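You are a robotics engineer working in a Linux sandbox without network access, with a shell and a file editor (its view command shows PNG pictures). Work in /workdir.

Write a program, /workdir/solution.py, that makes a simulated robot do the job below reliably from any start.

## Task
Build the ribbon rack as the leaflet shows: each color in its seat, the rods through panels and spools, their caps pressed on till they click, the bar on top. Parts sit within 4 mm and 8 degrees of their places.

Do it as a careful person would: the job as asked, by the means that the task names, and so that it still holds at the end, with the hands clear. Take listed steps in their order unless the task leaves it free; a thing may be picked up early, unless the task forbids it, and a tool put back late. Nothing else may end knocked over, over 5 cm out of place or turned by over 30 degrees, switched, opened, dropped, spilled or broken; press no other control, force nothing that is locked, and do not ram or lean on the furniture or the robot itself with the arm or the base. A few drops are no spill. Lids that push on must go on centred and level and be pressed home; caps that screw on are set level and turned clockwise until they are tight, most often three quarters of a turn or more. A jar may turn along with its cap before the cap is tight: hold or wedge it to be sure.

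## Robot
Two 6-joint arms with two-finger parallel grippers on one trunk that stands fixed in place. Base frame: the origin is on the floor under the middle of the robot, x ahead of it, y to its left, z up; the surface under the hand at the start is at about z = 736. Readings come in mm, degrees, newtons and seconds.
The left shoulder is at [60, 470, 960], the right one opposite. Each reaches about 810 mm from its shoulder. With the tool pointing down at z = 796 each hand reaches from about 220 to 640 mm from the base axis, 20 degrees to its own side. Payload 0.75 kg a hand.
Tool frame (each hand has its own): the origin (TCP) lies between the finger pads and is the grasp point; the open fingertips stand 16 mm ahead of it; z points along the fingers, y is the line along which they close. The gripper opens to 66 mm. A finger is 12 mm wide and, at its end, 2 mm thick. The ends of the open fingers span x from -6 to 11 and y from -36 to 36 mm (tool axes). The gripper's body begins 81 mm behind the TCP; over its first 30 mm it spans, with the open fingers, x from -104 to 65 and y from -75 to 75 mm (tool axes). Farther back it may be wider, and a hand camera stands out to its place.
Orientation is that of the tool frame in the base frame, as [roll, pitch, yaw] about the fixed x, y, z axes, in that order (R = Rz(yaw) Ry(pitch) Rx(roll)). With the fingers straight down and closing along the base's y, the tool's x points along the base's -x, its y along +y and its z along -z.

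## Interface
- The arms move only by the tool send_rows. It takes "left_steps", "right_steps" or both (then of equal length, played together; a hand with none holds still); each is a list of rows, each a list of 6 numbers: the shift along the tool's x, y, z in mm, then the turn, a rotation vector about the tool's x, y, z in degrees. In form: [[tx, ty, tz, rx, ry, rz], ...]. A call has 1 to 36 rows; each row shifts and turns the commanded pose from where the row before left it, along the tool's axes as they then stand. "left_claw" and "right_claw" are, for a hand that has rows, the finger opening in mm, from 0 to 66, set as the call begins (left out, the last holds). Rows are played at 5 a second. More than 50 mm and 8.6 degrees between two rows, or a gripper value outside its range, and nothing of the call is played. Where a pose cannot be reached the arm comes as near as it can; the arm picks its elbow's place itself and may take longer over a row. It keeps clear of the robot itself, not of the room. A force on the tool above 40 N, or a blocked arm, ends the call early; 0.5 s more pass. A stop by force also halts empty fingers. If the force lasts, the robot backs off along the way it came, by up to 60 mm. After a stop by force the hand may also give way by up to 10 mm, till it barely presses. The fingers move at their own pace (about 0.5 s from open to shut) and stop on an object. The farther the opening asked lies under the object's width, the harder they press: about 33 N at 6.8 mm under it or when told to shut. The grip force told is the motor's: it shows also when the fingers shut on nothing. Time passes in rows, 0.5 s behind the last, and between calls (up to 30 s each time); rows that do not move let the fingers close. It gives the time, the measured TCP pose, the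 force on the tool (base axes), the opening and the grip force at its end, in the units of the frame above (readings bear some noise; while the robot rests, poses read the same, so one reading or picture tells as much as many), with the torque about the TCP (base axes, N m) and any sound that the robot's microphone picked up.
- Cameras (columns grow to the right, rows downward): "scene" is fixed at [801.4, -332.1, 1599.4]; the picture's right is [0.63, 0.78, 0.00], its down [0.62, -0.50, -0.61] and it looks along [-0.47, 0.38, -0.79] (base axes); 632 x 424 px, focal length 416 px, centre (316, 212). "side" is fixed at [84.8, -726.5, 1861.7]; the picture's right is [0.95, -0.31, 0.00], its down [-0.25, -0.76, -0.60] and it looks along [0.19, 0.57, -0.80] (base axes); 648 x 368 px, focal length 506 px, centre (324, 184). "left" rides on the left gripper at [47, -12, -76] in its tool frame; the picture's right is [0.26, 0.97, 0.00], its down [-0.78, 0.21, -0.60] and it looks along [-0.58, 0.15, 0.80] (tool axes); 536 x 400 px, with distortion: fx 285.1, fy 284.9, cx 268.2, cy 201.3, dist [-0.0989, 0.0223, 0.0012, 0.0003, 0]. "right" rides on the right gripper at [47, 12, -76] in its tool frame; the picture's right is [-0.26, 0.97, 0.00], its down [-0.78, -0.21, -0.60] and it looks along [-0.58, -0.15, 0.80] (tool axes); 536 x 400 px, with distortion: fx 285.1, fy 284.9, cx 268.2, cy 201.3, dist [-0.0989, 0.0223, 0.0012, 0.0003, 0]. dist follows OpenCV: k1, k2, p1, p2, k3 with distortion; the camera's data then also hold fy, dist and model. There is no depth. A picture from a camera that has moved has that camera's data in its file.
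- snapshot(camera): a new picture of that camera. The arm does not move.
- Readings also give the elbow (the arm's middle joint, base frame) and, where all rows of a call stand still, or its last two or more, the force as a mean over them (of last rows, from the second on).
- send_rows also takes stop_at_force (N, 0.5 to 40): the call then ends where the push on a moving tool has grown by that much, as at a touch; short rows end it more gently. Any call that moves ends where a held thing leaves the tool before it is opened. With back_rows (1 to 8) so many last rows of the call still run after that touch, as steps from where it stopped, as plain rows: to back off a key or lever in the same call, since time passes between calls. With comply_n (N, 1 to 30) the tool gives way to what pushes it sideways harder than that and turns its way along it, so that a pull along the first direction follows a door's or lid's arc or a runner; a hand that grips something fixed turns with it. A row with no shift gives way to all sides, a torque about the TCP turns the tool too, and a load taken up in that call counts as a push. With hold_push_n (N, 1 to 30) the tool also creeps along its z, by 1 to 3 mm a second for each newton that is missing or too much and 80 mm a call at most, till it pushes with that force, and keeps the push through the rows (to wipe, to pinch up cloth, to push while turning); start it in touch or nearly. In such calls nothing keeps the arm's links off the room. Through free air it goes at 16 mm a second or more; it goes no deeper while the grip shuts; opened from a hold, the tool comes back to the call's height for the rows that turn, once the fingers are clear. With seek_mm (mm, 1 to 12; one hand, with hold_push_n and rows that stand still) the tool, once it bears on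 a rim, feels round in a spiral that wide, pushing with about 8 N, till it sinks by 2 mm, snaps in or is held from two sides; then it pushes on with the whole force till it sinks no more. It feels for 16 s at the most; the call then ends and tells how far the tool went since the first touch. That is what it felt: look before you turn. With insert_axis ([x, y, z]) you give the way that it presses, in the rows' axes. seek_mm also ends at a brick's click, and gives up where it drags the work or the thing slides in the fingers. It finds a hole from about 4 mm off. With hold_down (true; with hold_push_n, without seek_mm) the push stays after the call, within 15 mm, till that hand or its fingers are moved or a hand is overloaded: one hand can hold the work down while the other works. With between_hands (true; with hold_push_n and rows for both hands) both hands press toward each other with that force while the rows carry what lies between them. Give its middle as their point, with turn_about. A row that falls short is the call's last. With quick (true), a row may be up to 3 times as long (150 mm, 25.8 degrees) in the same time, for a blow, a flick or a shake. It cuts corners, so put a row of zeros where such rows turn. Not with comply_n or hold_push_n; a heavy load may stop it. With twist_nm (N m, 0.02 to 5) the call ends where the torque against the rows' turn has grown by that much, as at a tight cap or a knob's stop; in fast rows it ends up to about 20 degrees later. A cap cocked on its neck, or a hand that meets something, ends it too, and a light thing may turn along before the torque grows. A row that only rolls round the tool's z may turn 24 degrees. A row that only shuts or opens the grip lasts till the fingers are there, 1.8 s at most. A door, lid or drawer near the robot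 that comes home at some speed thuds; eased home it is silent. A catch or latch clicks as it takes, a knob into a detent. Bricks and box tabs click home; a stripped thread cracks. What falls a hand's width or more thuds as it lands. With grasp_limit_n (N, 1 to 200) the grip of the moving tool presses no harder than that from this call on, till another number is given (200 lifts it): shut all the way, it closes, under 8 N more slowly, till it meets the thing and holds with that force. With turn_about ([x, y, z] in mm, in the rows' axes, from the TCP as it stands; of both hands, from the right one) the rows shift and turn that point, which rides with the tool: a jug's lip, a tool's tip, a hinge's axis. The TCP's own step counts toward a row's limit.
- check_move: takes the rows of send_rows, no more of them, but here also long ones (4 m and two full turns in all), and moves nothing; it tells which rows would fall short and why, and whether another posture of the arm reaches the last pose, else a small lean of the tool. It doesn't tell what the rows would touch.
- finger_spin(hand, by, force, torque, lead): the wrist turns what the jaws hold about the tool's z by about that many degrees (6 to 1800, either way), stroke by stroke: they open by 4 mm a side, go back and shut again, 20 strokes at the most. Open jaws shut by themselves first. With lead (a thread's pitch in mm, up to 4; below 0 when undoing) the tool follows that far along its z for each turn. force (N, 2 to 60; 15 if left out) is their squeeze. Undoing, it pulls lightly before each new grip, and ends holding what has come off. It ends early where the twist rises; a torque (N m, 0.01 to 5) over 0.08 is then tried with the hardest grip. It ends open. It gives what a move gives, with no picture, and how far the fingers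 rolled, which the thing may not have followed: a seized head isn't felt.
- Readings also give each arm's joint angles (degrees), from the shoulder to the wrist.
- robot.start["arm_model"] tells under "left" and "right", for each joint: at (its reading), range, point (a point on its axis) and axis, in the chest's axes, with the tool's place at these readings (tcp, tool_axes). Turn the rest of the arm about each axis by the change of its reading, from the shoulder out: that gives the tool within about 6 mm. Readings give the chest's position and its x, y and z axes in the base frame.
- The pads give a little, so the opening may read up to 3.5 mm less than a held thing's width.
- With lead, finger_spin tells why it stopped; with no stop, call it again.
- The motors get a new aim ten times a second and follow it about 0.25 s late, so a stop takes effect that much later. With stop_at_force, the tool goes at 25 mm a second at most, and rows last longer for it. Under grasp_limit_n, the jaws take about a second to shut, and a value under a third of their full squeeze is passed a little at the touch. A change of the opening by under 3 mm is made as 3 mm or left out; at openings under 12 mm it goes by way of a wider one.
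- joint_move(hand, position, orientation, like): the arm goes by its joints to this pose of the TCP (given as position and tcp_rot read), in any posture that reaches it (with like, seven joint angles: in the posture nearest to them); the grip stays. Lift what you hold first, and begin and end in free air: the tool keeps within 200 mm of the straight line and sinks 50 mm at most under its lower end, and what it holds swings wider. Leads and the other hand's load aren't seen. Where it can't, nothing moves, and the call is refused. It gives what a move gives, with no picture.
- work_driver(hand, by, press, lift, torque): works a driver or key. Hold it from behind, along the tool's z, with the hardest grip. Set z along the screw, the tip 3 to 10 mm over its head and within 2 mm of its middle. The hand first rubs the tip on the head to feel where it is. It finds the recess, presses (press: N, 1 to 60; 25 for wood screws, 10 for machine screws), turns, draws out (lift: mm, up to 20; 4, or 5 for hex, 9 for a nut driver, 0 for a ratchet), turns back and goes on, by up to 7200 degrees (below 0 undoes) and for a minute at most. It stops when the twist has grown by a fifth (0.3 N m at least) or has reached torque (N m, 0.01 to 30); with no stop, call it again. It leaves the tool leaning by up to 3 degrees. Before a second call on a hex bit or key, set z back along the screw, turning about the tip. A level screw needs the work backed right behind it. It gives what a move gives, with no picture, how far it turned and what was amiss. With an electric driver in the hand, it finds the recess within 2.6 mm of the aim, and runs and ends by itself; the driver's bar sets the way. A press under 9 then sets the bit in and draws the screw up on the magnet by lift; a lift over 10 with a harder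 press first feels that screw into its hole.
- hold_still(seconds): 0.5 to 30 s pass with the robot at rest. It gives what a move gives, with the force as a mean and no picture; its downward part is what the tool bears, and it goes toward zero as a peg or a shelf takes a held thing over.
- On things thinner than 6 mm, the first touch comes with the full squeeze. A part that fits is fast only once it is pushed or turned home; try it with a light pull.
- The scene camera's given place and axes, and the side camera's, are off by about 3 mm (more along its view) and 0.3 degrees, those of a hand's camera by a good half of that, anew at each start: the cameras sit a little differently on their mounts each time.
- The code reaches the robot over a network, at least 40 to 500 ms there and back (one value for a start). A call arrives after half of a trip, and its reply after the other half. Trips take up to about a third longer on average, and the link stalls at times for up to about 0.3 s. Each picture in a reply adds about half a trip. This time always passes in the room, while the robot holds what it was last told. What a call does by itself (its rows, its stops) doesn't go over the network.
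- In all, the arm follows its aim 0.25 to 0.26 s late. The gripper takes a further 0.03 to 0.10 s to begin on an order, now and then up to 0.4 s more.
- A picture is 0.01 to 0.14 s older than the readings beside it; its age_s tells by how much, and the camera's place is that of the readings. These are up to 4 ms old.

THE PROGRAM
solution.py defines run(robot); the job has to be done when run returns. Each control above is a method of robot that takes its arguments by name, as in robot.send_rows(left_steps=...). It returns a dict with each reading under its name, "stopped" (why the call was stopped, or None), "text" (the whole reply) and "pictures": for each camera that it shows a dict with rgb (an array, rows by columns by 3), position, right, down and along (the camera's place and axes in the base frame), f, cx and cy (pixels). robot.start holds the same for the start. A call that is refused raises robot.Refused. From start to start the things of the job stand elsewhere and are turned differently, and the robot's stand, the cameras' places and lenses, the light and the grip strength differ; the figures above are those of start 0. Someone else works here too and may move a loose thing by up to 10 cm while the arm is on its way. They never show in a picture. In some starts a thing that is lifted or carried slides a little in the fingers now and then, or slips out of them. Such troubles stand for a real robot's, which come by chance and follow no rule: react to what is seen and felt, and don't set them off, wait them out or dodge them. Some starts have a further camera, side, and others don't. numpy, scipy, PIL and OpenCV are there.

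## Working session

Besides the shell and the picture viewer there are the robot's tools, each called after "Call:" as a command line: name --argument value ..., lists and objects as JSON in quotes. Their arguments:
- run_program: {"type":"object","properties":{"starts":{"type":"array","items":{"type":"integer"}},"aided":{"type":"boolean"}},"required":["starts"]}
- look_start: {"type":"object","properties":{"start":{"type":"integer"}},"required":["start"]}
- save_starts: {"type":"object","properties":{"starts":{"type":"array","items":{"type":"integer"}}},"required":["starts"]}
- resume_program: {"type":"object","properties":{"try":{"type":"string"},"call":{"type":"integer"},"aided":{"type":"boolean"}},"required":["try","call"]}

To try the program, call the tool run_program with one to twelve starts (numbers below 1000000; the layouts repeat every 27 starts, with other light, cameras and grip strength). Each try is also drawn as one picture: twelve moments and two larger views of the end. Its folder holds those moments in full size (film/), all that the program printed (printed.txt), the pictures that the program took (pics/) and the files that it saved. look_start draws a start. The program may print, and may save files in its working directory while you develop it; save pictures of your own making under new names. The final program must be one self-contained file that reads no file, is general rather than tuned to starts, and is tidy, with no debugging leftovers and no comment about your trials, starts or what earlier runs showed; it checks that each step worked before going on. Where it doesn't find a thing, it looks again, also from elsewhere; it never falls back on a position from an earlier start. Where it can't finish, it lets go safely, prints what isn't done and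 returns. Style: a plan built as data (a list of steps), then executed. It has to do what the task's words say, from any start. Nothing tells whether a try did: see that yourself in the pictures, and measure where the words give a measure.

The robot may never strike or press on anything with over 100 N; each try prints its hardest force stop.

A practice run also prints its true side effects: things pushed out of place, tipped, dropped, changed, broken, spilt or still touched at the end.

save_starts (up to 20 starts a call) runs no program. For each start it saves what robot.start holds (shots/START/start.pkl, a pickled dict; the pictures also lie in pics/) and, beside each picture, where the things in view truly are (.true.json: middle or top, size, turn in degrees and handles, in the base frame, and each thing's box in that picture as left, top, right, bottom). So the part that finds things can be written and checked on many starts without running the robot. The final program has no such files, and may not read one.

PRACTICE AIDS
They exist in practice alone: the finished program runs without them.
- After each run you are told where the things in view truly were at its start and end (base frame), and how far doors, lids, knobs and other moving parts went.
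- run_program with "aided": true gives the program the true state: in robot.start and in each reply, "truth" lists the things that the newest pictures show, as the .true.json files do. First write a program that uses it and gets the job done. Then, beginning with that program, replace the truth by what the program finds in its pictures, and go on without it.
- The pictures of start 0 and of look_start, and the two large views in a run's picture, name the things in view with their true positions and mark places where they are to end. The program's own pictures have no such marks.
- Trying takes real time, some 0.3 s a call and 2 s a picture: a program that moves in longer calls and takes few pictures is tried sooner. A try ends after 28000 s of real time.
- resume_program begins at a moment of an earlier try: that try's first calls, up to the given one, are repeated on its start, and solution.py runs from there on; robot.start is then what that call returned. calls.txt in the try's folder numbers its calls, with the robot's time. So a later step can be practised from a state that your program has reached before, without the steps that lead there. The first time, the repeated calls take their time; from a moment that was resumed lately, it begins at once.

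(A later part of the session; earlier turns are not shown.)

```bash
cd /workdir/dev && cat src/85_build.py
```

```text
# ---------------------------------------------------------------------------------------------------
# The steps of the job

# Per kind of part: its points that enter a seat first, how truly they have to come (along the seat's axes),
# and the view from which the other hand has to watch, if any.
Fitting = collections.namedtuple("Fitting", "points tolerance view", defaults=[None])
FITTING = dict(
    base=Fitting([(0, 0, 0)], (3, 3, 2)),
    spool=Fitting([(0, -14, -18), (0, 14, -18)], (0.9, 1.5, 2)),
    panel=Fitting([(0, -25, -TENON_LENGTH), (0, 25, -TENON_LENGTH)], (0.6, 0.65, 1.8), (0, 35, 130)),
    rod=Fitting([(ROD_LENGTH, 0, 0)], (2, 1, 1)),
    cap=Fitting([(-CAP_LENGTH / 2, 0, 0)], (2, 0.8, 0.8)),
    bar=Fitting([(-PANEL_X, 0, 0), (PANEL_X, 0, 0)], (0.8, 0.6, 1.8), (80, 30, 130)))
PRESSES = (0, 4, 8, 12, 16, 20, 24, 28)  # N
IN_PLACE = play(3, 6)
ATTEMPTS = 8


def off_axis(name, pose, seat):
    """The angle by which a part is turned from the nearest of its symmetric poses in a seat."""
    turned = inverse(pose) @ seat.pose @ HANDLING[kind_of(name)].symmetries
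    return Rotation.from_matrix(turned[:, :3, :3]).magnitude().min()


def nudge(name, seat, attempt, distance, drift):
    """A small motion in the holder's axes for a part that has caught: a shift, or a tilt if it is far in."""
    aside = 0.35 * attempt ** 0.8 * turn(seat.way, 2.4 * attempt)[:3, 1] * FITTING[kind_of(name)].tolerance
    depth = seat.entry - distance
    if depth < 40:
        return shift(*aside - drift)
    pivot = shift(*seat.pose[:3, 3] - seat.way * depth / 4)
    return pivot @ from_step(np.r_[0, 0, 0, np.cross(3 * aside / depth, seat.way)]) @ inverse(pivot)


class Builder(Chooser):
    """Carries out the steps of the plan."""

    def find_missing(self):
        """Looks for all things whose place is not known."""
        missing = [name for name in SEARCH_ORDER if name not in self.world.parent]
        if missing:
            self.search(missing, if_seen=[] if self.bareness.any() else ["printer"])
        if self.world.parent["base"] == "table" and self.world.pose("base")[1, 0] > 0:
            self.world.hand_over("base", "table", turn(Z, np.pi))

    def offset(self, name, seat):
        """How far a part is from a seat, in the holder's axes."""
        return self.world.pose(name, seat.holder)[:3, 3] - seat.pose[:3, 3]

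    def is_seated(self, name, seat):
        return (self.world.parent.get(name) == seat.holder and np.linalg.norm(self.offset(name, seat)) < IN_PLACE[0]
                and off_axis(name, self.world.local[name], seat) < IN_PLACE[3])

    def is_threaded(self, name, seat):
        """Whether a part that goes in from the side is at least partway in."""
        offset = self.offset(name, seat)
        return not seat.way[2] and offset @ seat.way < seat.entry and np.linalg.norm(np.cross(offset, seat.way)) < 6

    def grips(self, hand, name):
        return -5 < self.world.opening[hand] - handling_for(name, self.world.pose(hand, name)).width < 3

    def grasp(self, hand, name, aim):
        """Shuts the fingers on a part, with the tool at that pose on it."""
        world, handling = self.world, handling_for(name, aim)
        self.travel(hand, world.pose(name) @ aim @ shift(z=-HOVER))
        self.insist(self.look(hand, name), name, play(0, 0), play(4, 8))
        way = -(world.pose(name) @ aim)[:3, 2]
        self.approach(hand, world.pose(name) @ aim @ shift(z=-18), way, claw=handling.opening)
        self.look(hand, name)
        self.align(hand, world.pose(name) @ aim, way, np.eye(4), [(3, 0, 10)], (1.3, 1, 1.3))
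        self.set_claw(hand, 0)
        note("grasp", name, world.opening[hand], self.reply[f"{hand}_grip_force"])
        if not self.grips(hand, name):
            raise Trouble(f"the {name} is not between the fingers")

    def take(self, name, seat, transfer):
        """Takes hold of a part, and lifts it unless it is threaded into its seat."""
        world, hand, holder = self.world, transfer.hand, self.world.parent[name]
        self.park(other(hand))
        self.grasp(hand, name, transfer.aim)
        tool, place, threaded = world.pose(hand), world.local[name], self.is_threaded(name, seat)
        world.put(name, hand, inverse(transfer.grip), free_play(name, play(1.5, 2.5)))
        world.jostle(holder, 1.5)
        try:
            if not threaded:
                self.slide(hand, shift(z=LIFT) @ tool, 1.5 * SLOW)
            self.look(hand, holder)
        except Trouble:  # the part sticks, or the holder has come along: set it down again
            self.slide(hand, tool, SLOW, touching=True)
            world.put(name, holder, place, free_play(name, play(2, 4)))
            raise
        note("in hand", step_between(inverse(transfer.grip), world.local[name]) / play(1, 1))

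    def raise_if_fallen(self, name, seat):
        """A part that has fallen over is lifted as it lies, and passed to the other hand for its usual grip."""
        world = self.world
        if world.parent[name] not in HANDS and has_fallen(name, world.pose(name)[2, :3]):
            hand, aim = self.best_hold(HANDS, name, FALLEN_HANDLING[kind_of(name)])
            self.take(name, seat, Transfer(0, hand, aim, aim, seat, seat.pose))
        giver = world.parent[name]
        if giver in HANDS and has_fallen(name, -world.pose(giver, name)[:3, 2]):
            tool, aim = self.meeting(giver, name)
            self.travel(giver, tool)
            self.look(giver)
            self.grasp(other(giver), name, aim)
            world.put(name, other(giver), inverse(aim), play(1.5, 2.5))
            self.open_and_leave(giver)
            self.park(giver)
            self.look(other(giver))

    def pick(self, name, seat):
        """Sees to it that a hand holds the part. Tells where it is to go."""
        self.raise_if_fallen(name, seat)
        transfer = self.choose_of_twins(name, seat)
        note("choice", transfer.cost, transfer.hand, transfer.seat.holder, transfer.seat.pose[:3, 3], "lean", np.arccos(np.clip(-transfer.grip[2, 2], -1, 1)) / DEG)
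        if np.isinf(transfer.cost):
            raise Trouble(f"the {name} is out of reach")
        if self.world.parent[name] not in HANDS:
            self.take(name, seat, transfer)
        return transfer

    def tool_at(self, name, transfer, distance, nudged=np.eye(4)):
        """The tool's pose that has the part so far before its seat."""
        return (self.world.pose(transfer.seat.holder) @ nudged @ shift(*distance * transfer.seat.way) @ transfer.goal
                @ self.world.pose(transfer.hand, name))

    def lead_in(self, name, transfer):
        """Lines the held part up with its seat and moves it in. Where it catches, it comes again a little aside."""
        world, hand, seat, fitting = self.world, transfer.hand, transfer.seat, FITTING[kind_of(name)]
        tool_at, way = functools.partial(self.tool_at, name, transfer), self.way_of(seat)
        outside, unturned = tool_at(seat.entry + STAND_OFF), inverse(transfer.goal) @ seat.pose
        to_holder = inverse(world.pose(seat.holder))
        if not self.is_threaded(name, seat):
            self.travel(hand, shift(z=12) @ outside)
        watched = (fitting.view and seat.holder != "table"
                   and self.watch(other(hand), world.pose(name)[:3, 3] - 20 * Z, fitting.view))

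        def distance_seen():
            if watched:
                self.look(other(hand), seat.holder, name)
            sight = self.look(hand, seat.holder)
            if kind_of(name) == "rod" and self.offset(name, seat) @ seat.way > seat.entry + 15:
                self.fit_sweep(sight, name, play(0, 12 * Y), play(0.7, 0.7), world.pose(hand, name) @ PADS)
            if not self.grips(hand, name):
                raise Trouble(f"the {name} has slipped out of the fingers")
            if np.any(np.array(gap_between(world.pose(hand, name), transfer.grip)) > (7, 10 * DEG)):
                raise Trouble(f"the {name} has slid in the fingers")
            return self.offset(name, seat) @ seat.way

        try:
            distance, drift = distance_seen(), np.zeros(3)
            for attempt in range(8):
                nudged = nudge(name, seat, attempt, distance, drift)
                if distance > seat.entry - min(12, seat.entry / 3):
                    self.approach(hand, tool_at(seat.entry + 8), way)
                    distance = distance_seen()
                    self.align(hand, tool_at(seat.entry + 2.5, nudged), way, world.local[name] @ unturned, *fitting[:2])
                for stage in [stage for stage in seat.stages if stage < min(distance, seat.entry)]:
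                    self.slide(hand, tool_at(stage, nudged), SLOW if stage < 20 else 2 * SLOW, touching=True)
                    if name == "bar" and attempt > 1 and stage < 0:  # rubbed to and fro, its notches find the panels
                        for along in (3, -3, 0):
                            self.slide(hand, tool_at(stage, shift(along)), SLOW, touching=True)
                    world.jostle(seat.holder, 1.5)
                    world.loosen(name, free_play(name, play(0.4, 0.3 if kind_of(name) == "rod" else 0.8)))
                    distance = distance_seen()
                    note(" stage", stage, self.offset(name, seat), step_between(seat.pose, world.pose(name, seat.holder) @ inverse(transfer.goal) @ seat.pose)[3:] / DEG)
                    if distance > stage + (12 if seat.holder == "table" else 3.5):
                        break
                    nudged = np.eye(4) if kind_of(name) == "rod" else nudged
                else:
                    return
                miss = apply(world.pose(name, seat.holder) @ unturned - seat.pose, fitting.points).mean(0)
                drift = 0.8 * drift + 0.5 * np.clip(miss - miss @ seat.way * seat.way, -1.5, 1.5)
                note("CAUGHT", name, distance, miss, drift)
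                self.slide(hand, tool_at(distance + 8), touching=True)
            raise Trouble(f"the {name} does not go in")
        except Trouble:  # back along the way in, so that the hand is free to rise
            if self.grips(hand, name):
                length = max(0, (outside - world.pose(hand))[:3, 3] @ way)
                self.slide(hand, shift(*length * way) @ world.pose(hand), touching=True)
                if (outside - world.pose(hand))[:3, 3] @ way > 2 * HELD_UP:  # it sticks: leave it rather than drag all
                    world.put(name, seat.holder, to_holder @ world.pose(name), free_play(name, play(3, 3)))
            raise

    def open_and_leave(self, hand):
        self.set_claw(hand, min(WIDE_OPEN, self.world.opening[hand] + LET_GO + 1))
        self.slide(hand, self.world.pose(hand) @ shift(z=-HOVER))
        self.set_claw(hand, WIDE_OPEN)

    def inspect(self, hand, name):
        """Looks where a part has come to rest."""
        world, holder = self.world, self.world.parent[name]
        threaded = kind_of(name) == "rod" and holder == "base"
        sight = self.look(hand, holder)
        before = world.local[name]
        if threaded:
            self.fit_sweep(sight, name, play(25 * X, 0), play((1.5, 1.4, 0.6), 0))
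            self.insist(sight, name, play(0, 0.2), play((4, 2, 1), 0.3))
        else:
            self.insist(sight, name, play(1.2, 2), play(6, 12))
        note("seated", name, (world.local[name] - before)[:3, 3], gap_between(world.local[name], before)[1] / DEG, sight.edge_match(world, [name])[:2], sight.colour_match(world, [name]))

    def let_go(self, name, transfer):
        self.world.put(name, transfer.seat.holder, transfer.goal, play(0, 0))
        self.world.jostle(transfer.seat.holder, 0.7)
        self.open_and_leave(transfer.hand)
        if not self.clicked:
            self.inspect(transfer.hand, name)

    def squeeze(self, aims, forces, way):
        """Takes both hands from one aim (joint readings) to another while their push on each other changes evenly."""
        rows = {}
        for hand in HANDS:
            torques = np.outer(np.linspace(*forces, 6), self.torques(hand, self.world.joints[hand], -SIDE[hand] * way))
            start, *path = np.linspace(aims[0][hand], aims[1][hand], 6)
            rows[hand] = self.drives[hand].rows(start, path, torques)
        self.send(rows)

    def press_together(self, name, transfer, rod):
        """Presses the cap in the right hand ever harder against the rod in the left, till it clicks or a grip gives."""
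        world, way = self.world, self.way_of(transfer.seat)
        tools = dict(left=shift(*way * np.clip(-self.offset(rod, SEATS[rod]) @ X, 0, 4)) @ world.pose("left"),
                     right=self.tool_at(name, transfer, 0))
        home = {hand: world.readings_for(hand, tools[hand]) for hand in HANDS}
        aims = [dict(world.joints), home]
        with contextlib.suppress(Trouble):  # a stop ends the press, and takes the push off by itself
            for forces in itertools.pairwise(PRESSES):
                self.squeeze(aims[-2:], forces, way)
                for hand in HANDS:
                    note("squeeze", forces, hand, self.world.pose(hand, "base")[:3, 3], (home[hand] - self.world.joints[hand]) / DEG, self.reply[f"{hand}_ft_force"], self.world.opening[hand])
                aims.append({hand: aims[-1][hand] + 0.5 * (home[hand] - world.joints[hand]) for hand in HANDS})
                past_home = sum(SIDE[hand] * (tools[hand] - world.pose(hand))[:3, 3] @ way for hand in HANDS)
                note("past", forces[1], past_home)
                if self.clicked or past_home > 7:
                    break
            self.squeeze([aims[-2], dict(world.joints)], (forces[1], 0), way)
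        world.jostle("base", 3)

    def make_handy(self, name):
        """Moves the base if the hands cannot work at both its ends; first the bar, if that makes room for it."""
        world, without_bar = self.world, self.imagined()
        present = self.awkwardness(world.local[name]) if world.parent[name] == "table" else np.inf
        if present < AWKWARD:
            return True
        without_bar.world.forget("bar")
        (cost, place), (least, wanted) = self.handy_place(), without_bar.handy_place()
        note("handy", present, cost, place and place.pose[:2, 3], least, wanted and wanted.pose[:2, 3])
        if least + STOPOVER_COST < cost or world.parent["bar"] in HANDS:
            aside = [stop for stop in self.stopovers("bar") if gap_between(wanted.pose, stop.pose)[0] > 220]
            if aside:
                name, cost, place = "bar", least, min(aside, key=lambda stop: self.choose("bar", stop).cost)
        if cost + STOPOVER_COST >= present:
            return True
        self.set_in(name, place)
        world.forget(name)
        return False

    def set_in(self, name, seat):
        """Moves a part to its seat, or one stop nearer to it. True once it is seen there."""
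        if self.is_seated(name, seat):
            cost, hand, aim, *_ = self.choose(name, seat)
            if np.isfinite(cost):
                self.travel(hand, self.world.pose(name) @ aim @ shift(z=-HOVER))
                self.inspect(hand, name)
        else:
            transfer = self.pick(name, seat)
            self.lead_in(name, transfer)
            self.let_go(name, transfer)
        return self.is_seated(name, seat)

    def press_on(self, name, seat, rod):
        """Like set_in, for a cap: the left hand holds the rod against the push. True once the cap has clicked."""
        if self.clicked:
            return True
        transfer = self.pick(name, seat)
        if transfer.seat is seat:
            self.grasp("left", rod, self.best_hold(["left"], rod, HANDLING["rod"])[1])
            self.world.jostle("base", 1.5)
            self.lead_in(name, transfer)
            self.press_together(name, transfer, rod)
            self.let_go(name, transfer)
            self.open_and_leave("left")
        else:
            self.lead_in(name, transfer)
            self.let_go(name, transfer)
        return self.clicked

    def lay_down(self, hand, name):
        """Lowers a part onto the bare table, however it lies in the fingers, and lets it go."""
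        world = self.world
        balls = np.vstack([hand_balls(WIDE_OPEN), part_balls(SHAPES[name], world.pose(name, hand))])
        upright = shift(z=np.max(balls[:, 2] + balls[:, 3]) + 2) @ turn(Y, np.pi)
        tools = np.array([world.pose("table") @ shift(*spot) @ upright for spot in TABLE_SPOTS])
        cluttered = KDTree(TABLE_SPOTS[self.bareness <= 0]).query(TABLE_SPOTS)[0] < 50
        costs = (strain(hand, tools) + np.linalg.norm(TABLE_SPOTS[:, :2] - HANDY_SPOT, axis=1) / 50
                 + 50 * cluttered + 100 * (self.room(hand, tools, balls) < 1))
        self.travel(hand, shift(z=STAND_OFF) @ tools[costs.argmin()])
        self.slide(hand, tools[costs.argmin()], SLOW, touching=True)
        world.forget(name)
        self.open_and_leave(hand)

    def stand_clear(self):
        """Puts down what the hands hold, and takes them out of the way."""
        for hand in HANDS:
            for name in self.world.things(hand):
                transfers = [self.choose(name, place) for place in self.stopovers(name)]
                transfer = min(transfers, key=lambda transfer: transfer.cost, default=None)
                with contextlib.suppress(Trouble):
                    if transfer and np.isfinite(transfer.cost):
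                        self.lead_in(name, transfer)
                        self.let_go(name, transfer)
            with contextlib.suppress(Trouble):
                for name in self.world.things(hand):
                    self.lay_down(hand, name)
            with contextlib.suppress(Trouble):
                self.park(hand)

    def recover(self, part):
        """Gets both hands into free air. What they no longer hold, or a part on the table, is to be found anew."""
        world = self.world
        world.waver()
        if world.parent.get(part) == "table":
            world.forget(part)
        for hand in HANDS:
            for name in world.things(hand):
                if not self.grips(hand, name):
                    world.forget(name)
            with contextlib.suppress(Trouble):
                if not world.things(hand):
                    self.open_and_leave(hand)

    def carry_out(self, action, name, *details):
        """Works at a step of the plan till it is done."""
        self.setbacks, self.clicked = 0, False
        for _ in range(ATTEMPTS):
            try:
                self.find_missing()
                if getattr(self, action)(name, *details):
                    return
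            except Trouble as trouble:
                print(f"Trouble with the {name}: {trouble}")
                note("TROUBLE", trouble)
                self.setbacks += 1
                self.recover(name)
        raise Trouble(f"the {name} is not in its place after {ATTEMPTS} attempts")
```

```bash
cd /workdir/dev && cat src/72_reach.py && cat src/80_moves.py
```

```text
# ---------------------------------------------------------------------------------------------------
# What a hand can reach, and how

JOINT_RANGE = np.array([[-120, -60, 22, -165, 9, -166], [120, 66, 170, 165, 120, 166]]) * DEG
EASY_MARGIN = np.array([10, 8, 38, 40, 22, 25]) * DEG
PLATFORM = Shape([box((-200, 185), (-620, 620), (865, 915), "bulk")])
HAND_BULK = Shape([box((-14, 16), (-35, 35), (-20, 16), "bulk"), box((-32, 33), (-55, 55), (-72, -20), "bulk"),
                   box((-104, 65), (-75, 75), (-135, -72), "bulk"), box((-45, 40), (-40, 40), (-240, -135), "bulk")])
FOREARM_BULK = Shape([box((-40, 40), (-40, 40), (-40, 300), "bulk")])


def hand_balls(opening):
    """Spheres (x, y, z, radius) round the gripper, in the tool's axes; roomier away from the fingertips."""
    finger = [(0, 0.5, 16, 0), (9, 0.5, 16, 0), (-2, 5, 3, 4), (9, 5, 3, 4), (-5, 10, -12, 7), (8, 10, -12, 7),
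              (-11, 13, -27, 11), (12, 13, -27, 11), (-21, 15, -42, 14), (21, 15, -42, 14), (0, 18, -60, 26)]
    return np.array([(x, side * (opening / 2 + y), z, radius) for x, y, z, radius in finger for side in (-1, 1)]
                    + [(x, y, -85, 22) for x in (-10, 12) for y in (-62, -31, 0, 31, 62)]
                    + [(-12, 0, -120, 45), (-5, 0, -160, 48), (0, 0, -200, 55), (-78, 0, -108, 46), (50, 0, -82, 28)])


def part_balls(shape, pose):
    """Points (as spheres without radius) that fill the box round a shape."""
    axes = [np.linspace(low, high, 2 + int((high - low) / 22)) for low, high in zip(shape.corners.min(0),
                                                                                    shape.corners.max(0))]
    return np.insert(apply(pose, list(itertools.product(*axes))), 3, 0, axis=1)


def clearance(tools, balls, obstacles, floor):
    """For each tool pose, how far (40 mm at most) its spheres stay from the table and from (shape, pose) things."""
    middles = balls[:, :3] @ tools[:, :3, :3].transpose(0, 2, 1) + tools[:, None, :3, 3]
    radii = np.broadcast_to(balls[:, 3], middles.shape[:2])
    gaps = np.minimum(middles[..., 2] - floor - radii, 40)
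    for shape, pose in obstacles:
        local = apply(inverse(pose), middles)
        outside = np.maximum(0, np.maximum(shape.corners.min(0) - local, local - shape.corners.max(0)))
        rough = np.linalg.norm(outside, axis=-1)
        near = rough - radii < gaps
        if near.any():
            exact = np.min([(local[near] @ solid.normals.T - solid.offsets).max(1) for solid in shape.solids], 0)
            exact = np.where(rough[near] > 0, np.maximum(exact, rough[near]), exact)
            gaps[near] = np.minimum(gaps[near], exact - radii[near])
    return gaps.min(1)


def strain(hand, tools):
    """A cost for coming near the joints' limits, a stretched elbow or a straight wrist; infinite beyond."""
    joints = joints_for(hand, tools)
    margin = np.minimum(joints - JOINT_RANGE[0], JOINT_RANGE[1] - joints) / EASY_MARGIN
    return np.where(margin.min(-1) < 0, np.inf, 4 * np.sum(np.maximum(0, 1 - margin) ** 2, -1)
                    + 0.06 * joints[..., 5] ** 2 + 0.1 * joints[..., 3] ** 2)


def grips(points, leans, best_lean, depth, across=0):
    """Tool poses on a part, each with its cost. The fingertips reach by depth past one of the points.

    The fingers close along y, turned about z by across. A positive lean lowers the camera's side.
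    """
    choices = list(itertools.product(points, leans))
    return (np.array([shift(*point[:3]) @ turn(Z, across * DEG) @ turn(Y, np.pi - lean * DEG)
                      @ shift(-3, 0, depth - abs(lean) / 20 - 16) for point, lean in choices]),
            np.array([point[3] + ((lean - best_lean) / 55) ** 2 for point, lean in choices]))


SPINS = np.array([turn(X, angle * DEG) for angle in range(0, 360, 6)])
ENDS = np.array([np.eye(4), turn(Z, np.pi)])
ROLLS = np.array([shift(y=6 * np.sign(angle)) @ turn(X, -angle * DEG) @ shift(y=-6 * np.sign(angle) - angle / 8)
                  for angle in range(-32, 33, 8)])  # by which slanting fingers roll the bar as they shut on it

# Per kind of part: its width between the fingers, the opening to approach it with, its symmetries and grips.
Handling = collections.namedtuple("Handling", "width opening symmetries grips grip_costs")
HANDLING = dict(
    spool=Handling(45, 64, np.vstack(SPINS[:, None] @ ENDS), *grips([(0, 0, 0, 0)], range(-54, 51, 8), -10, 8.5)),
    panel=Handling(10, 28, ENDS, *grips([(0, 0, 52, 0), (0, -26, 63, 0.5), (0, 26, 63, 0.5)],
                                        range(-64, 65, 8), 0, 12, across=90)),
    rod=Handling(22, 40, SPINS, *grips([(-10, 0, 0, 0)], range(18, 55, 4), 34, 8.5)),
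    cap=Handling(21.6, 31, SPINS, *grips([(1.5, 0, 0, 0)], range(-46, 55, 4), 34, 4, across=180)),
    base=Handling(40.6, 54, ENDS, *grips([(0, y, PLATE_TOP + 7.3, 0) for y in (-ROW_Y, ROW_Y)],
                                         range(-6, 7, 6), 0, 4.5)),
    bar=Handling(12, 30, ENDS, *grips([(x, 0, 11, (x / 55) ** 2) for x in (-80, -46, -23, 0, 23, 46, 80)],
                                      range(-64, 65, 8), 10, 5)))


def side_grips(facing, choices, depth):
    """Like grips, for (point, lean) choices, from the side that faces up when a part has fallen over."""
    choices = list(itertools.product(choices, (0, 1)))
    return (np.array([shift(*point) @ facing @ turn(Y, np.pi - lean * DEG) @ ENDS[flip]
                      @ shift(-4, 0, depth - abs(lean) / 20 - 16) for (point, lean), flip in choices]),
            np.array([(lean / 40) ** 2 + flip / 2 for (_, lean), flip in choices]))


FALLEN_HANDLING = dict(
    panel=Handling(50, 64, ENDS, *side_grips(
        turn(Y, -90 * DEG), [((0, 0, min(0, lean) / 7 - 9.5), lean) for lean in range(-32, 33, 8)], 3.5)),
    bar=Handling(18, 36, ENDS, *side_grips(
        turn(X, 90 * DEG), itertools.product([(-50, 0, 9), (50, 0, 9)], range(-56, 57, 8)), 4)))


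def has_fallen(name, up):
    """Whether a part lies on one of the faces that it is held by, if that direction in it points up."""
    return kind_of(name) in FALLEN_HANDLING and abs(HANDLING[kind_of(name)].grips[0, :3, 1] @ up) > 0.65


def handling_for(name, tool):
    """How a part is handled by a tool in that pose on it."""
    return (FALLEN_HANDLING if has_fallen(name, -tool[:3, 2]) else HANDLING)[kind_of(name)]


def free_play(name, spread):
    """The spread without the turn about a round part's own axis, which neither shows nor matters."""
    return spread * (1, 1, 1, kind_of(name) not in ROUND, 1, 1)


# ---------------------------------------------------------------------------------------------------
# Moving and looking

FAST, STEADY, SLOW = 32.0, 12.0, 4.0  # mm a row
HOVER, LIFT, STAND_OFF = 60.0, 45.0, 30.0  # before a part that is taken, over its holder, before its seat
RUN_UP, LEAST_RUN, WIDE_OPEN = 16.0, 0.4 * DEG, 66.0
WELL_MATCHED, EVIDENT, HALF_MATCHED, UNMATCHED, CLEARLY_BETTER = 0.75, 0.55, 0.48, 0.22, 0.18
PADS = shift(z=10)  # where the fingers hold a part
SLIDE, FAR_SLIDE = play((4, 0.5, 4), (3, 8, 3)), play((11, 0.3, 11), (1, 13, 1))  # between the pads
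LOOKOUTS = [(280, 200, 20, -12), (280, 280, -40, -12), (280, 360, 0, -12), (300, 450, 50, -5), (340, 200, -30, 0),
            (400, 330, -35, 0), (330, 560, 30, -12), (440, 380, -15, -10)]  # x, y outward, turn outward, lean
PARKING = (300, 440, 0, 0)
SEARCH_ORDER = ["stand", "second tray", "base", "cradle", "first tray", "bar",
                *(part for parts in PACKING.values() for part in parts)]
CONVINCING = collections.defaultdict(lambda: 0.35, stand=0.5, base=0.55, cradle=0.5, bar=0.42, panel=1.0)
RESTING = collections.defaultdict(
    lambda: [np.eye(4)],
    spool=[shift(z=23), shift(z=11.1) @ turn(Y, 90 * DEG)],
    cap=[shift(z=11), shift(z=8.5) @ turn(Y, 90 * DEG), shift(z=8.5) @ turn(Y, -90 * DEG)],
    rod=[shift(z=11) @ turn(Y, 2.4 * DEG)],
    panel=[shift(z=TENON_LENGTH), shift(z=5) @ turn(Y, 90 * DEG)],
    bar=[np.eye(4), shift(z=6) @ turn(X, 90 * DEG)])


def lookout(hand, x, y, yaw, lean):
    return shift(x, -SIDE[hand] * y, 1060) @ turn(Z, -SIDE[hand] * yaw * DEG) @ turn(Y, np.pi - lean * DEG)


def other(hand):
    return HANDS[hand == "left"]


class Mover(Body):
    """Brings hands, and what they hold, to where they are wanted, by sight."""

    def room(self, hand, tools, balls, without=()):
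        """How far spheres that ride on the tool stay from everything else, for each tool pose."""
        world = self.world
        obstacles = [(SHAPES[name], world.pose(name)) for name in world.things()
                     if not {hand, *without} & set(world.lineage(name))] + [(PLATFORM, np.eye(4))]
        if other(hand) not in without:
            obstacles += [(HAND_BULK, world.pose(other(hand))),
                          (FOREARM_BULK, link_frames(other(hand), world.joints[other(hand)])[0][2])]
        return clearance(tools, balls, obstacles, world.pose("table")[2, 3])

    def _line(self, hand, start, goal):
        step = step_between(start, goal)
        count = 1 + int(np.linalg.norm(step[:3]) / 10)
        low, high = JOINT_RANGE[0] - 4 * DEG, JOINT_RANGE[1] + 4 * DEG
        return [np.clip(self.world.readings_for(hand, start @ from_step(step * share)), low, high)
                for share in np.arange(1, count + 1) / count]

    def slide(self, hand, goal, pace=STEADY, **how):
        """Moves the tool along a straight line."""
        self.follow(hand, self._line(hand, self.world.pose(hand), goal), pace, **how)

    def travel(self, hand, goal):
        """Swings the tool to a pose in free air, as high as it takes to pass over everything. Empty fingers open."""
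        world, start = self.world, self.world.pose(hand)
        load = world.things(hand)
        balls = np.vstack([hand_balls(world.opening[hand] if load else WIDE_OPEN)]
                          + [part_balls(SHAPES[name], world.pose(name, hand)) for name in load])
        routes = []
        for height in world.pose("table")[2, 3] + np.arange(80 if load else 130, 330, 25):
            up, over = (shift(z=max(0, height - pose[2, 3])) @ pose for pose in (start, goal))
            rise, fall = self._line(hand, start, up), self._line(hand, over, over) + self._line(hand, over, goal)
            swing = list(np.linspace(rise[-1], fall[0], 24))
            tools = np.array([tool_pose(hand, world.true_joints(hand, joints)) for joints in swing])
            routes.append((self.room(hand, tools, balls).min(), rise + swing + fall))
            if routes[-1][0] > 22:
                break
        self.regain_track(hand)
        for name in load:
            world.loosen(name, free_play(name, play(1, 1.5)))
        self.follow(hand, max(routes, key=lambda route: route[0])[1], FAST, None if load else WIDE_OPEN)

    def park(self, hand):
        if gap_between(self.world.pose(hand), lookout(hand, *PARKING))[0] > 50:
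            self.travel(hand, lookout(hand, *PARKING))

    def approach(self, hand, goal, way, **how):
        """Comes to a tool pose from one side, by a run-up in which every joint turns and so takes up its friction."""
        end = self.world.readings_for(hand, goal)
        run = end - self.world.readings_for(hand, shift(*RUN_UP * way) @ goal)
        run = np.where(run < -LEAST_RUN / 5, -1, 1) * np.maximum(np.abs(run), LEAST_RUN)
        self.follow(hand, [end - run, end], STEADY, **how)

    def align(self, hand, goal, way, frame, points, tolerance):
        """Approaches a tool pose till some points, given in a frame that rides on the tool, are where it wants them."""
        blocked = 0
        for attempt in range(6):
            self.approach(hand, goal, way)
            miss = apply(inverse(goal @ frame) @ self.world.pose(hand) @ frame, points) - points
            note("  align", np.abs(miss).max(0), miss.mean(0))
            if np.all(np.abs(miss) < np.multiply(tolerance, 1 + attempt / 5)):
                return
            blocked += np.abs(miss).max() > 4.5
            if blocked == 3:
                raise Trouble(f"something is in the {hand} hand's way")

    def insist(self, sight, name, small, large):
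        """Fits a thing, allowing for a small motion or else for a large one. If neither will do, it is lost."""
        best = near = sight.tried_fit(self.world, name, free_play(name, small))
        if near.match < WELL_MATCHED and near.in_view > 0.1:
            unsure = self.world.copy()
            if name in PACKING:
                unsure.waver()
            far = sight.tried_fit(unsure, name, free_play(name, large))
            if far.match > max(near.match, UNMATCHED) + CLEARLY_BETTER and far.evidence > 1.3 * near.evidence:
                best = far
        note("   pursue", name, np.array([near.match, best.match]), best.in_view, step_between(self.world.pose(name, sight.frame), best.world.pose(name, sight.frame)) / play(1, 1))
        # The bar's long edges match anywhere along them.
        misleading = name == "bar" and (near.match < HALF_MATCHED or sight.bar_shift(best.world) > 7)
        if best.match > UNMATCHED and not misleading:
            self.world.become(best.world)
        elif best.in_view > 0.2:
            self.world.forget(name)
            raise Trouble(f"the {name} is not where it was")

    def fit_evident(self, sight, names):
        """Fits those of the things that stand on the table and that the picture shows beyond doubt."""
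        for name in names:
            if self.world.parent[name] == "table":
                fit = sight.tried_fit(self.world, name, play(0, 0))
                if fit.match > EVIDENT and fit.in_view > min(0.7, self.world.doubt(name, sight.frame) / 30):
                    self.world.become(fit.world)

    def fit_held(self, sight, name):
        """Fits a held part. The worse it matches, the farther it is sought along the fingers' faces."""
        hand = self.world.parent[name]
        pads = self.world.pose(hand, name) @ PADS
        best = near = sight.tried_fit(self.world, name, play(0.15, 0.2), pads)
        poor_view = near.in_view < 0.1 or (name == "bar" and sight.frame == f"{hand} camera")
        for number, spread in enumerate([SLIDE, FAR_SLIDE] + [SLIDE] * 20):
            if poor_view or best.match > (WELL_MATCHED if number < 2 else UNMATCHED + CLEARLY_BETTER):
                break
            far = sight.tried_fit(self.world, name, spread, pads, sight.random.normal(0, FAR_SLIDE) * (number >= 2))
            if far.match > max(best.match, max(near.match, UNMATCHED) + CLEARLY_BETTER):
                best = far
        note("   pursue", name, np.array([near.match, best.match, number]), best.in_view, step_between(self.world.pose(name, sight.frame), best.world.pose(name, sight.frame)) / play(1, 1))
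        if best.match > (HALF_MATCHED if poor_view else UNMATCHED):
            self.world.become(best.world)

    def fit_sweep(self, sight, name, most, spread, about=np.eye(4)):
        """Fits a part anew from many poses, up to a step (in the axes of a pose) to either side."""
        shares = np.linspace(-1, 1, 21)
        fits = [sight.tried_fit(self.world, name, spread, about, share * most) for share in shares]
        best = np.argmax([fit.match for fit in fits] - 0.05 * np.abs(shares))
        note("   sweep", np.array([fit.match for fit in fits]), step_between(self.world.local[name], fits[best].world.local[name]) / play(1, 1))
        self.world.become(fits[best].world)

    def look(self, hand, *focus):
        """Corrects the world by a hand's picture: first what the hand holds, then the focus, then the rest."""
        sight, world = self.snapshot(hand), self.world
        main = dict.fromkeys(world.lineage(name)[-2] for name in (*world.things(hand), *focus) if name != "table")
        for name in main:
            if world.parent[name] in HANDS:
                self.fit_held(sight, name)
            else:
                self.insist(sight, name, play(0, 0), play((8, 8, 0), (0, 0, 5)) if name in PACKING else play(8, 15))
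        self.fit_evident(sight, [name for name in world.things() if name not in main])
        return sight

    def watch(self, hand, point, best_view):
        """Brings an empty hand to where its camera has a good view of a point. False if there is no such place.

        A view is given by its turn from the hand's own side toward the robot's, its lean and its distance.
        """
        views = np.array(list(itertools.product(range(-60, 91, 15), range(5, 66, 10), range(130, 260, 30))))
        tools = np.array([shift(*point) @ turn(Z, (90 - side) * SIDE[hand] * DEG) @ turn(Y, np.pi - lean * DEG)
                          @ shift(0.35 * distance, 0, -distance) for side, lean, distance in views])
        costs = strain(hand, tools) + np.sum(((views - best_view) / (50, 30, 100)) ** 2, 1)
        costs[self.room(hand, tools, hand_balls(WIDE_OPEN)) < 35] = np.inf
        note("watch", views[costs.argmin()], costs.min())
        if np.isfinite(costs.min()):
            self.travel(hand, tools[costs.argmin()])
        return np.isfinite(costs.min())

    def rummage(self, sights, name, guesses):
        """Varies guesses at a part that may lie on other things. Gives the best, after its rating in two pictures."""
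        shape, random = SHAPES[name], np.random.default_rng(0)
        others = [(SHAPES[thing], self.world.pose(thing, "table")) for thing in self.world.things()]

        def rated(guess):
            fits = [(sight.edge_match(guess, [name]), sight.colour_match(guess, [name])[0]) for sight in sights]
            qualities = sorted(edges.match * colours * min(1, 1.5 * edges.in_view) for edges, colours in fits)
            sunk = -clearance(guess.pose(name, "table")[None], np.insert(shape.corners, 3, 0, axis=1), others, 0)[0]
            return np.mean(qualities[-2:]) - 0.02 * max(0, sunk - 4) * (guess.parent[name] == "table"), guess

        pool = sorted(map(rated, guesses), key=lambda entry: -entry[0])
        for sight in sights * (120 // len(sights)):
            if pool[0][0] > 0.65:
                break
            pose = pool[int(random.exponential(3)) % len(pool)][1].pose(name, "table")
            middle, eye = apply(pose, shape.corners.mean(0)), self.world.pose(random.choice(sights).frame, "table")
            moved = unit(eye[:3, 3] - middle) * max(random.normal(0, 15), 5 - middle[2]) + random.normal(0, (6, 6, 0))
            varied = shift(*middle + moved) @ turn(Z, random.standard_cauchy() * 20 * DEG) @ shift(*-middle) @ pose
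            guess = sight.supposing(self.world, name, varied, propped=True)
            sight.fit(guess, [name])
            pool = sorted([*pool, rated(guess)], key=lambda entry: -entry[0])
        note("rummage", name, pool[0][0], len(pool), pool[0][1].pose(name)[:3, 3], pool[0][1].pose(name)[2, :3])
        return pool[0]

    def spot(self, sights, name, strictness):
        """Puts a thing into the world if the pictures show it."""
        world, odds = self.world, np.ones(len(TABLE_SPOTS))
        homes = [(holder, parts[name]) for holder, parts in PACKING.items() if name in parts]
        astray = name in SEATS and name in world.local
        if astray:  # likely near where it was, unless it rolls, and not on the clutter
            homes.append(("base", SEATS[name].pose))
            away = np.linalg.norm((TABLE_SPOTS - world.local[name][:3, 3])[:, :2], axis=1)
            odds = np.clip(1.8 - away / 150, 0.6 if kind_of(name) in ROUND else 0.3, 1) / (1 + (self.bareness < 0))
        restings = RESTING[kind_of(name)][:None if astray else 1]
        guesses = [(sight.judge(guess, name), guess, sight) for sight in sights
                   for guess in sight.guesses(world, name, restings, homes, odds)]
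        quality, found, source = max(guesses, key=lambda guess: guess[0], default=(0, None, None))
        note("search", name, strictness, np.round(sorted(g[0] for g in guesses)[::-1][:6], 2), source and source.frame)
        rating = 0
        if astray and guesses:
            (rating, found), source = self.rummage(sights, name, [guess for _, guess, _ in guesses]), None
        if rating > 0.5 or quality > strictness * CONVINCING[kind_of(name)]:
            world.become(found)
            self.bareness[spots_under(name, world.pose(name, "table")) & (name in PACKING)] = np.inf
            for sight in sights:
                if sight is not source:
                    self.fit_evident(sight, [name])

    def search(self, names, if_seen=()):
        """Finds things on the table, looking from one lookout after the other."""
        world = self.world
        for number, place in enumerate(LOOKOUTS):
            for hand in HANDS:
                self.travel(hand, lookout(hand, *place))
            sights = [self.snapshot(camera) for camera in reversed(self.cameras)]
            for sight in sights:
                self.fit_evident(sight, world.things())
            for name in (*names, *if_seen):
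                if not world.lineage(name):
                    self.spot(sights, name, min(1, 1.2 - number / 12))
            self.bareness += sum(sight.bareness(world) for sight in sights[-len(HANDS):])
            if all(world.lineage(name) for name in names) and (number >= 2 or not if_seen):
                return
        raise Trouble("cannot find the " + ", ".join(name for name in names if not world.lineage(name)))
```

```bash
cd /workdir/dev && cat src/90_plan.py && cat src/20_kit.py && cat mk.sh && grep -H "choice" ../runs/04[3-8]*/printed.txt | awk -F: '{a[$1]=$0} END{for(k in a) print a[k]}' | sort | cut -c1-170 | tail -70
```

```text
# ---------------------------------------------------------------------------------------------------
# The plan, in the leaflet's order. In the base, x runs to the right and y to the back.

def spool_row(y, *colours):
    return [("set_in", f"{colour} spool", Seat(shift((number - 2) * SEAT_PITCH, y, AXIS_Z), Z, DIVIDER_HEIGHT))
            for number, colour in enumerate(colours)]


def panel_seat(x):
    return Seat(shift(x, 0, PANEL_Z), Z, TENON_LENGTH, (9, -0.5))


def rod_seat(y):
    return Seat(shift(-PANEL_X - 5, y, AXIS_Z), -X, ROD_LENGTH, (155, 110, 65, 28, 8, -0.5), hands=["left"])


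def cap_seat(y):
    return Seat(shift(CAP_X, y, AXIS_Z), X, CAP_BORE, (1,), hands=["right"])


PLAN = [
    ("make_handy", "base"),
    *spool_row(ROW_Y, "purple", "pink", "teal", "brown", "black"),
    *spool_row(-ROW_Y, "red", "orange", "yellow", "green", "blue"),
    ("set_in", "first panel", panel_seat(-PANEL_X)),
    ("set_in", "second panel", panel_seat(PANEL_X)),
    ("set_in", "first rod", rod_seat(ROW_Y)),
    ("set_in", "second rod", rod_seat(-ROW_Y)),
    ("press_on", "first cap", cap_seat(ROW_Y), "first rod"),
    ("press_on", "second cap", cap_seat(-ROW_Y), "second rod"),
    ("set_in", "bar", Seat(shift(z=PANEL_Z + NOTCH_Z - BAR_NOTCH), Z, PANEL_TOP - NOTCH_Z + BAR_NOTCH, (8, -0.5)))]
SEATS = {name: details[0] for _, name, *details in PLAN if details}


def run(robot):
    builder = Builder(robot)
    for number, step in enumerate(PLAN):
        try:
            builder.carry_out(*step)
        except Trouble as trouble:
            print(f"Giving up: {trouble}. Not in place: " + ", ".join(name for _, name, *_ in PLAN[number:]))
            break
    else:
        print("The rack is built.")
    builder.stand_clear()
# ---------------------------------------------------------------------------------------------------
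# The kit. Round parts have their axis along x; holders have their origin on the table.

COLOURS = dict(  # as multiples of the table's grey
    table=(1, 1, 1), oak=(1.04, .79, .54), pine=(1, .8, .56), white=(.88, .84, .76), slate=(.42, .43, .47),
    bore=(.25, .21, .17), slot=(.45, .3, .17), finger=(.16, .15, .13), bulk=(.16, .15, .13), cap=(.3, .62, .58),
    red=(.85, .21, .16), orange=(1.15, .6, .17), yellow=(1.1, .9, .15), green=(.39, .73, .31),
    blue=(.26, .44, .87), purple=(.53, .29, .67), pink=(1.18, .72, .83), teal=(.2, .61, .58),
    brown=(.6, .35, .2), black=(.2, .18, .17), coal=(.26, .26, .26), flange=(.88, .84, .76), paper=(1.4, 1.4, 1.4))
STUFFS = list(COLOURS)
TABLE, BULK = STUFFS.index("table"), STUFFS.index("bulk")
PAINTED = [number for number, stuff in enumerate(STUFFS) if stuff not in ("bore", "slot", "finger", "flange")]
TABLE_LEVEL, DARK_LEVEL = 140.0, 8.0
LOG_COLOURS = np.log(np.array(list(COLOURS.values())) * TABLE_LEVEL + DARK_LEVEL)

PLATE_TOP, ROW_Y, SEAT_PITCH, PANEL_X = 18.0, 36.0, 26.2, 75.5
HOLE_Z, NOTCH_Z, PANEL_TOP, TENON_LENGTH = 22.8, 67.0, 81.0, 15.0
ROD_LENGTH, HEAD_LENGTH, CAP_LENGTH, BAR_END, BAR_NOTCH = 172.0, 17.4, 17.0, 94.0, 6.0
PANEL_Z, AXIS_Z, DIVIDER_HEIGHT, CAP_X, CAP_BORE = 18.6, 41.4, 14.0, 92.6, 8.0


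def seats(y, z, count, height, stuff):
    """Two sloping rails with dividers between them."""
    rail, end = ((10.4, 0), (20.3, 0), (20.3, 7.3), (17.2, 7.3)), count * SEAT_PITCH / 2 + 1.4
    ridge = ((-1.5, 0), (1.5, 0), (1.5, height - 4), (0.5, height), (-0.5, height), (-1.5, height - 4))
    return ([prism(-end, end, [(y + side * a, z + b) for a, b in rail], stuff) for side in (-1, 1)]
            + [Solid([[(x + a, y + side * 14, z + b) for a, b in ridge] for side in (-1, 1)], stuff)
               for x in (np.arange(count + 1) - count / 2) * SEAT_PITCH])


def base_shape():
    solids = [box((-100, 100), (-70, 70), (0, PLATE_TOP), "oak")]
    for side in (-1, 1):
        solids.append(box(side * PANEL_X + np.r_[-5.75, 5.75], (-25.8, 25.8), (17, PLATE_TOP + 0.02), "slot"))
        solids += seats(side * ROW_Y, PLATE_TOP, 5, DIVIDER_HEIGHT, "pine")
    return Shape(solids)


def spool_shape(colour):
    return Shape([drum(-10.4, 10.4, 21.7, colour), drum(-11.1, -9.7, 23, "flange"), drum(9.7, 11.1, 23, "flange"),
                  drum(-11.12, 11.12, 16.8, colour), drum(-11.14, 11.14, 9.5, "flange"),
                  drum(-11.16, 11.16, 6.2, "bore")])


def panel_shape():
    outline = [(-66, 0), (66, 0), (66, 45.3), (40.5, NOTCH_Z), (-40.5, NOTCH_Z), (-66, 45.3)]
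    solids = [prism(-5, 5, outline, "white"), box((-5, 5), (-25, 25), (-TENON_LENGTH, 0), "white")]
    for side in (-1, 1):
        ear = [(side * y, z) for y, z in ((6.75, NOTCH_Z), (40.5, NOTCH_Z), (24, PANEL_TOP), (6.75, PANEL_TOP))]
        solids += [prism(-5, 5, ear, "white"), drum(-5.02, 5.02, 4.5, "bore", side * ROW_Y, HOLE_Z)]
    return Shape(solids)


def rod_shape():
    shape = Shape([knob(0, -HEAD_LENGTH, 11, 2.5, "pine"),
                   lathed([(-1, 3.9), (ROD_LENGTH - 5.5, 3.9), (ROD_LENGTH, 1.7)], "pine")])
    shape.stress[shape.edges[:, 0, 0] > ROD_LENGTH - 6] = 8  # seen from the head, only the tip shows the tilt
    return shape


def cap_shape():
    return Shape([knob(-CAP_LENGTH / 2, CAP_LENGTH / 2, 11, 2.7, "cap"), drum(-8.52, 0, 4, "finger")])


def bar_shape():
    feet = ((-BAR_END, -PANEL_X - 5.8), (5.8 - PANEL_X, PANEL_X - 5.8), (PANEL_X + 5.8, BAR_END))
    return Shape([box((-BAR_END, BAR_END), (-6, 6), (BAR_NOTCH, 18), "oak")]
                 + [box(xs, (-6, 6), (0, BAR_NOTCH), "oak") for xs in feet])


def tray_shape():
    return Shape([box((-123, 123), (-24, 24), (0, 5), "coal")] + seats(0, 5, 9, 7.5, "coal"))


def stand_shape():
    return Shape([box((-25, 75), (-60, 60), (0, 17.5), "slate"), box((75, 165), (-60, 60), (0, 7), "slate")]
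                 + [box((120.5, 148.5), (y - 1.5, y + 1.5), (7, 10), "slate") for y in (-38.5, -19.5, 19.5, 38.5)])


def cradle_shape():
    return Shape([box((-7.2, 163.5), (-40, 40), (0, 4.6), "slate")]
                 + [box((x - 4, x + 4), ys, (4.6, 21.8), "slate") for x in (16, 140.7)
                    for ys in ((-40, -30), (-22, 22), (30, 40))])


def printer_shape():
    return Shape([box((-55, 55), (-60, 60), (0, 70), "slate"), box((-87, 33), (-40, 40), (70, 71), "paper")])


@functools.lru_cache
def finger_shape(opening):
    """Both fingers in the tool's axes, from sections given as (z, least x, most x, inner face, outer face)."""
    def piece(side, stuff, *sections):
        return Solid([[(x, side * (opening / 2 + y), z) for x, y in ((a, near), (b, near), (b, far), (a, far))]
                      for z, a, b, near, far in sections], stuff)

    widest = (-41, -32, 33, 5, 27)
    return Shape([solid for side in (-1, 1) for solid in (
        piece(side, "finger", (16, -0.8, 9.6, 0, 0.3), (-20, -13.4, 15.7, 3.4, 19.5)),
        piece(side, "bulk", (-15, -14, 17, 2.7, 19), widest),
        piece(side, "bulk", widest, (-72, -28, 28, 7, 32)))])


def tray(*colours):
    return {f"{colour} spool": shift(2 * SEAT_PITCH * (place - 2), 0, 28.5) for place, colour in enumerate(colours)}


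PACKING = {  # what stands on the table, with the parts that come in it
    "base": {},
    "first tray": tray("teal", "yellow", "black", "red", "purple"),
    "second tray": tray("green", "brown", "orange", "pink", "blue"),
    "stand": {"first panel": shift(0, 0, 18.4), "second panel": shift(50, 0, 18.4),
              "first cap": shift(134.4, 29, 18.1), "second cap": shift(134.4, -29, 18.1)},
    "cradle": {"first rod": shift(0.8, 25.9, 20.4), "second rod": shift(0.8, -25.9, 20.4)},
    "bar": {},
    "printer": {}}
ROUND = ("spool", "rod", "cap")


def kind_of(name):
    return name.split()[-1]


def shape_of(name):
    makers = dict(base=base_shape, tray=tray_shape, stand=stand_shape, cradle=cradle_shape, bar=bar_shape,
                  printer=printer_shape, panel=panel_shape, rod=rod_shape, cap=cap_shape,
                  spool=lambda: spool_shape(name.split()[0]))
    return makers[kind_of(name)]()


SHAPES = {name: shape_of(name) for holder, parts in PACKING.items() for name in (holder, *parts)}


#!/bin/bash
# mk.sh LAST [RESUME] [SKIP]
cd /workdir/dev; (cat src/*.py wrap.py; echo "LAST=${1:-99}; RESUME='${2:+/workdir/runs/$2}'; SKIP=[${3}]; DROPS={${4}}; GO_ON=bool(DROPS); ATTEMPTS=4 if GO_ON else ATTEMPTS") > ../solution.py; python -m py_compile ../solution.py
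[ -n "$2" ] && python -c "import pickle;print('call',pickle.load(open('/workdir/runs/$2','rb'))[1])"; true
```

```bash
cd /workdir/runs && for r in 03[5-9]* 04[0-8]*; do f=$r/printed.txt; [ -f $f ] || continue; if grep -q "grasp bar" $f; then echo "$r $(grep choice $f | tail -1 | cut -c1-90) caught=$(grep -c 'CAUGHT bar' $f) trouble=$(grep -c 'Trouble with the bar' $f)"; fi; done | tail -70
```

```text
(no output)
```

```bash
cd /workdir/runs && for r in 049* 052*; do echo "$r $(tail -1 $r/calls.txt | cut -c1-60) $(grep -c Trouble $r/printed.txt)"; done
```

```text
049_start105 884 2385.3 s send_rows 8
049_start106 498 917.5 s send_rows 0
049_start107 479 894.1 s send_rows 0
049_start108 473 862.8 s send_rows 0
049_start109 473 1117.7 s send_rows 9
049_start110 561 1025.2 s send_rows 3
049_start111 551 1066.4 s send_rows 0
049_start112 517 1001.9 s send_rows 1
049_start113 544 1035.0 s send_rows 0
049_start114 497 998.2 s send_rows 1
049_start115 470 899.5 s send_rows 0
049_start116 543 1192.3 s send_rows 0
052_start105 457 832.5 s send_rows 0
052_start117 683 1266.8 s send_rows 5
052_start118 538 1054.2 s send_rows 2
052_start119 555 1065.6 s send_rows 0
052_start120 453 840.9 s send_rows 0
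052_start121 495 899.2 s send_rows 0
052_start122 533 1064.4 s send_rows 0
052_start123 476 1020.6 s send_rows 0
052_start124 513 996.2 s send_rows 0
052_start125 500 1058.7 s send_rows 0
052_start126 456 1087.6 s send_rows 7
052_start127 604 1332.0 s send_rows 2
```

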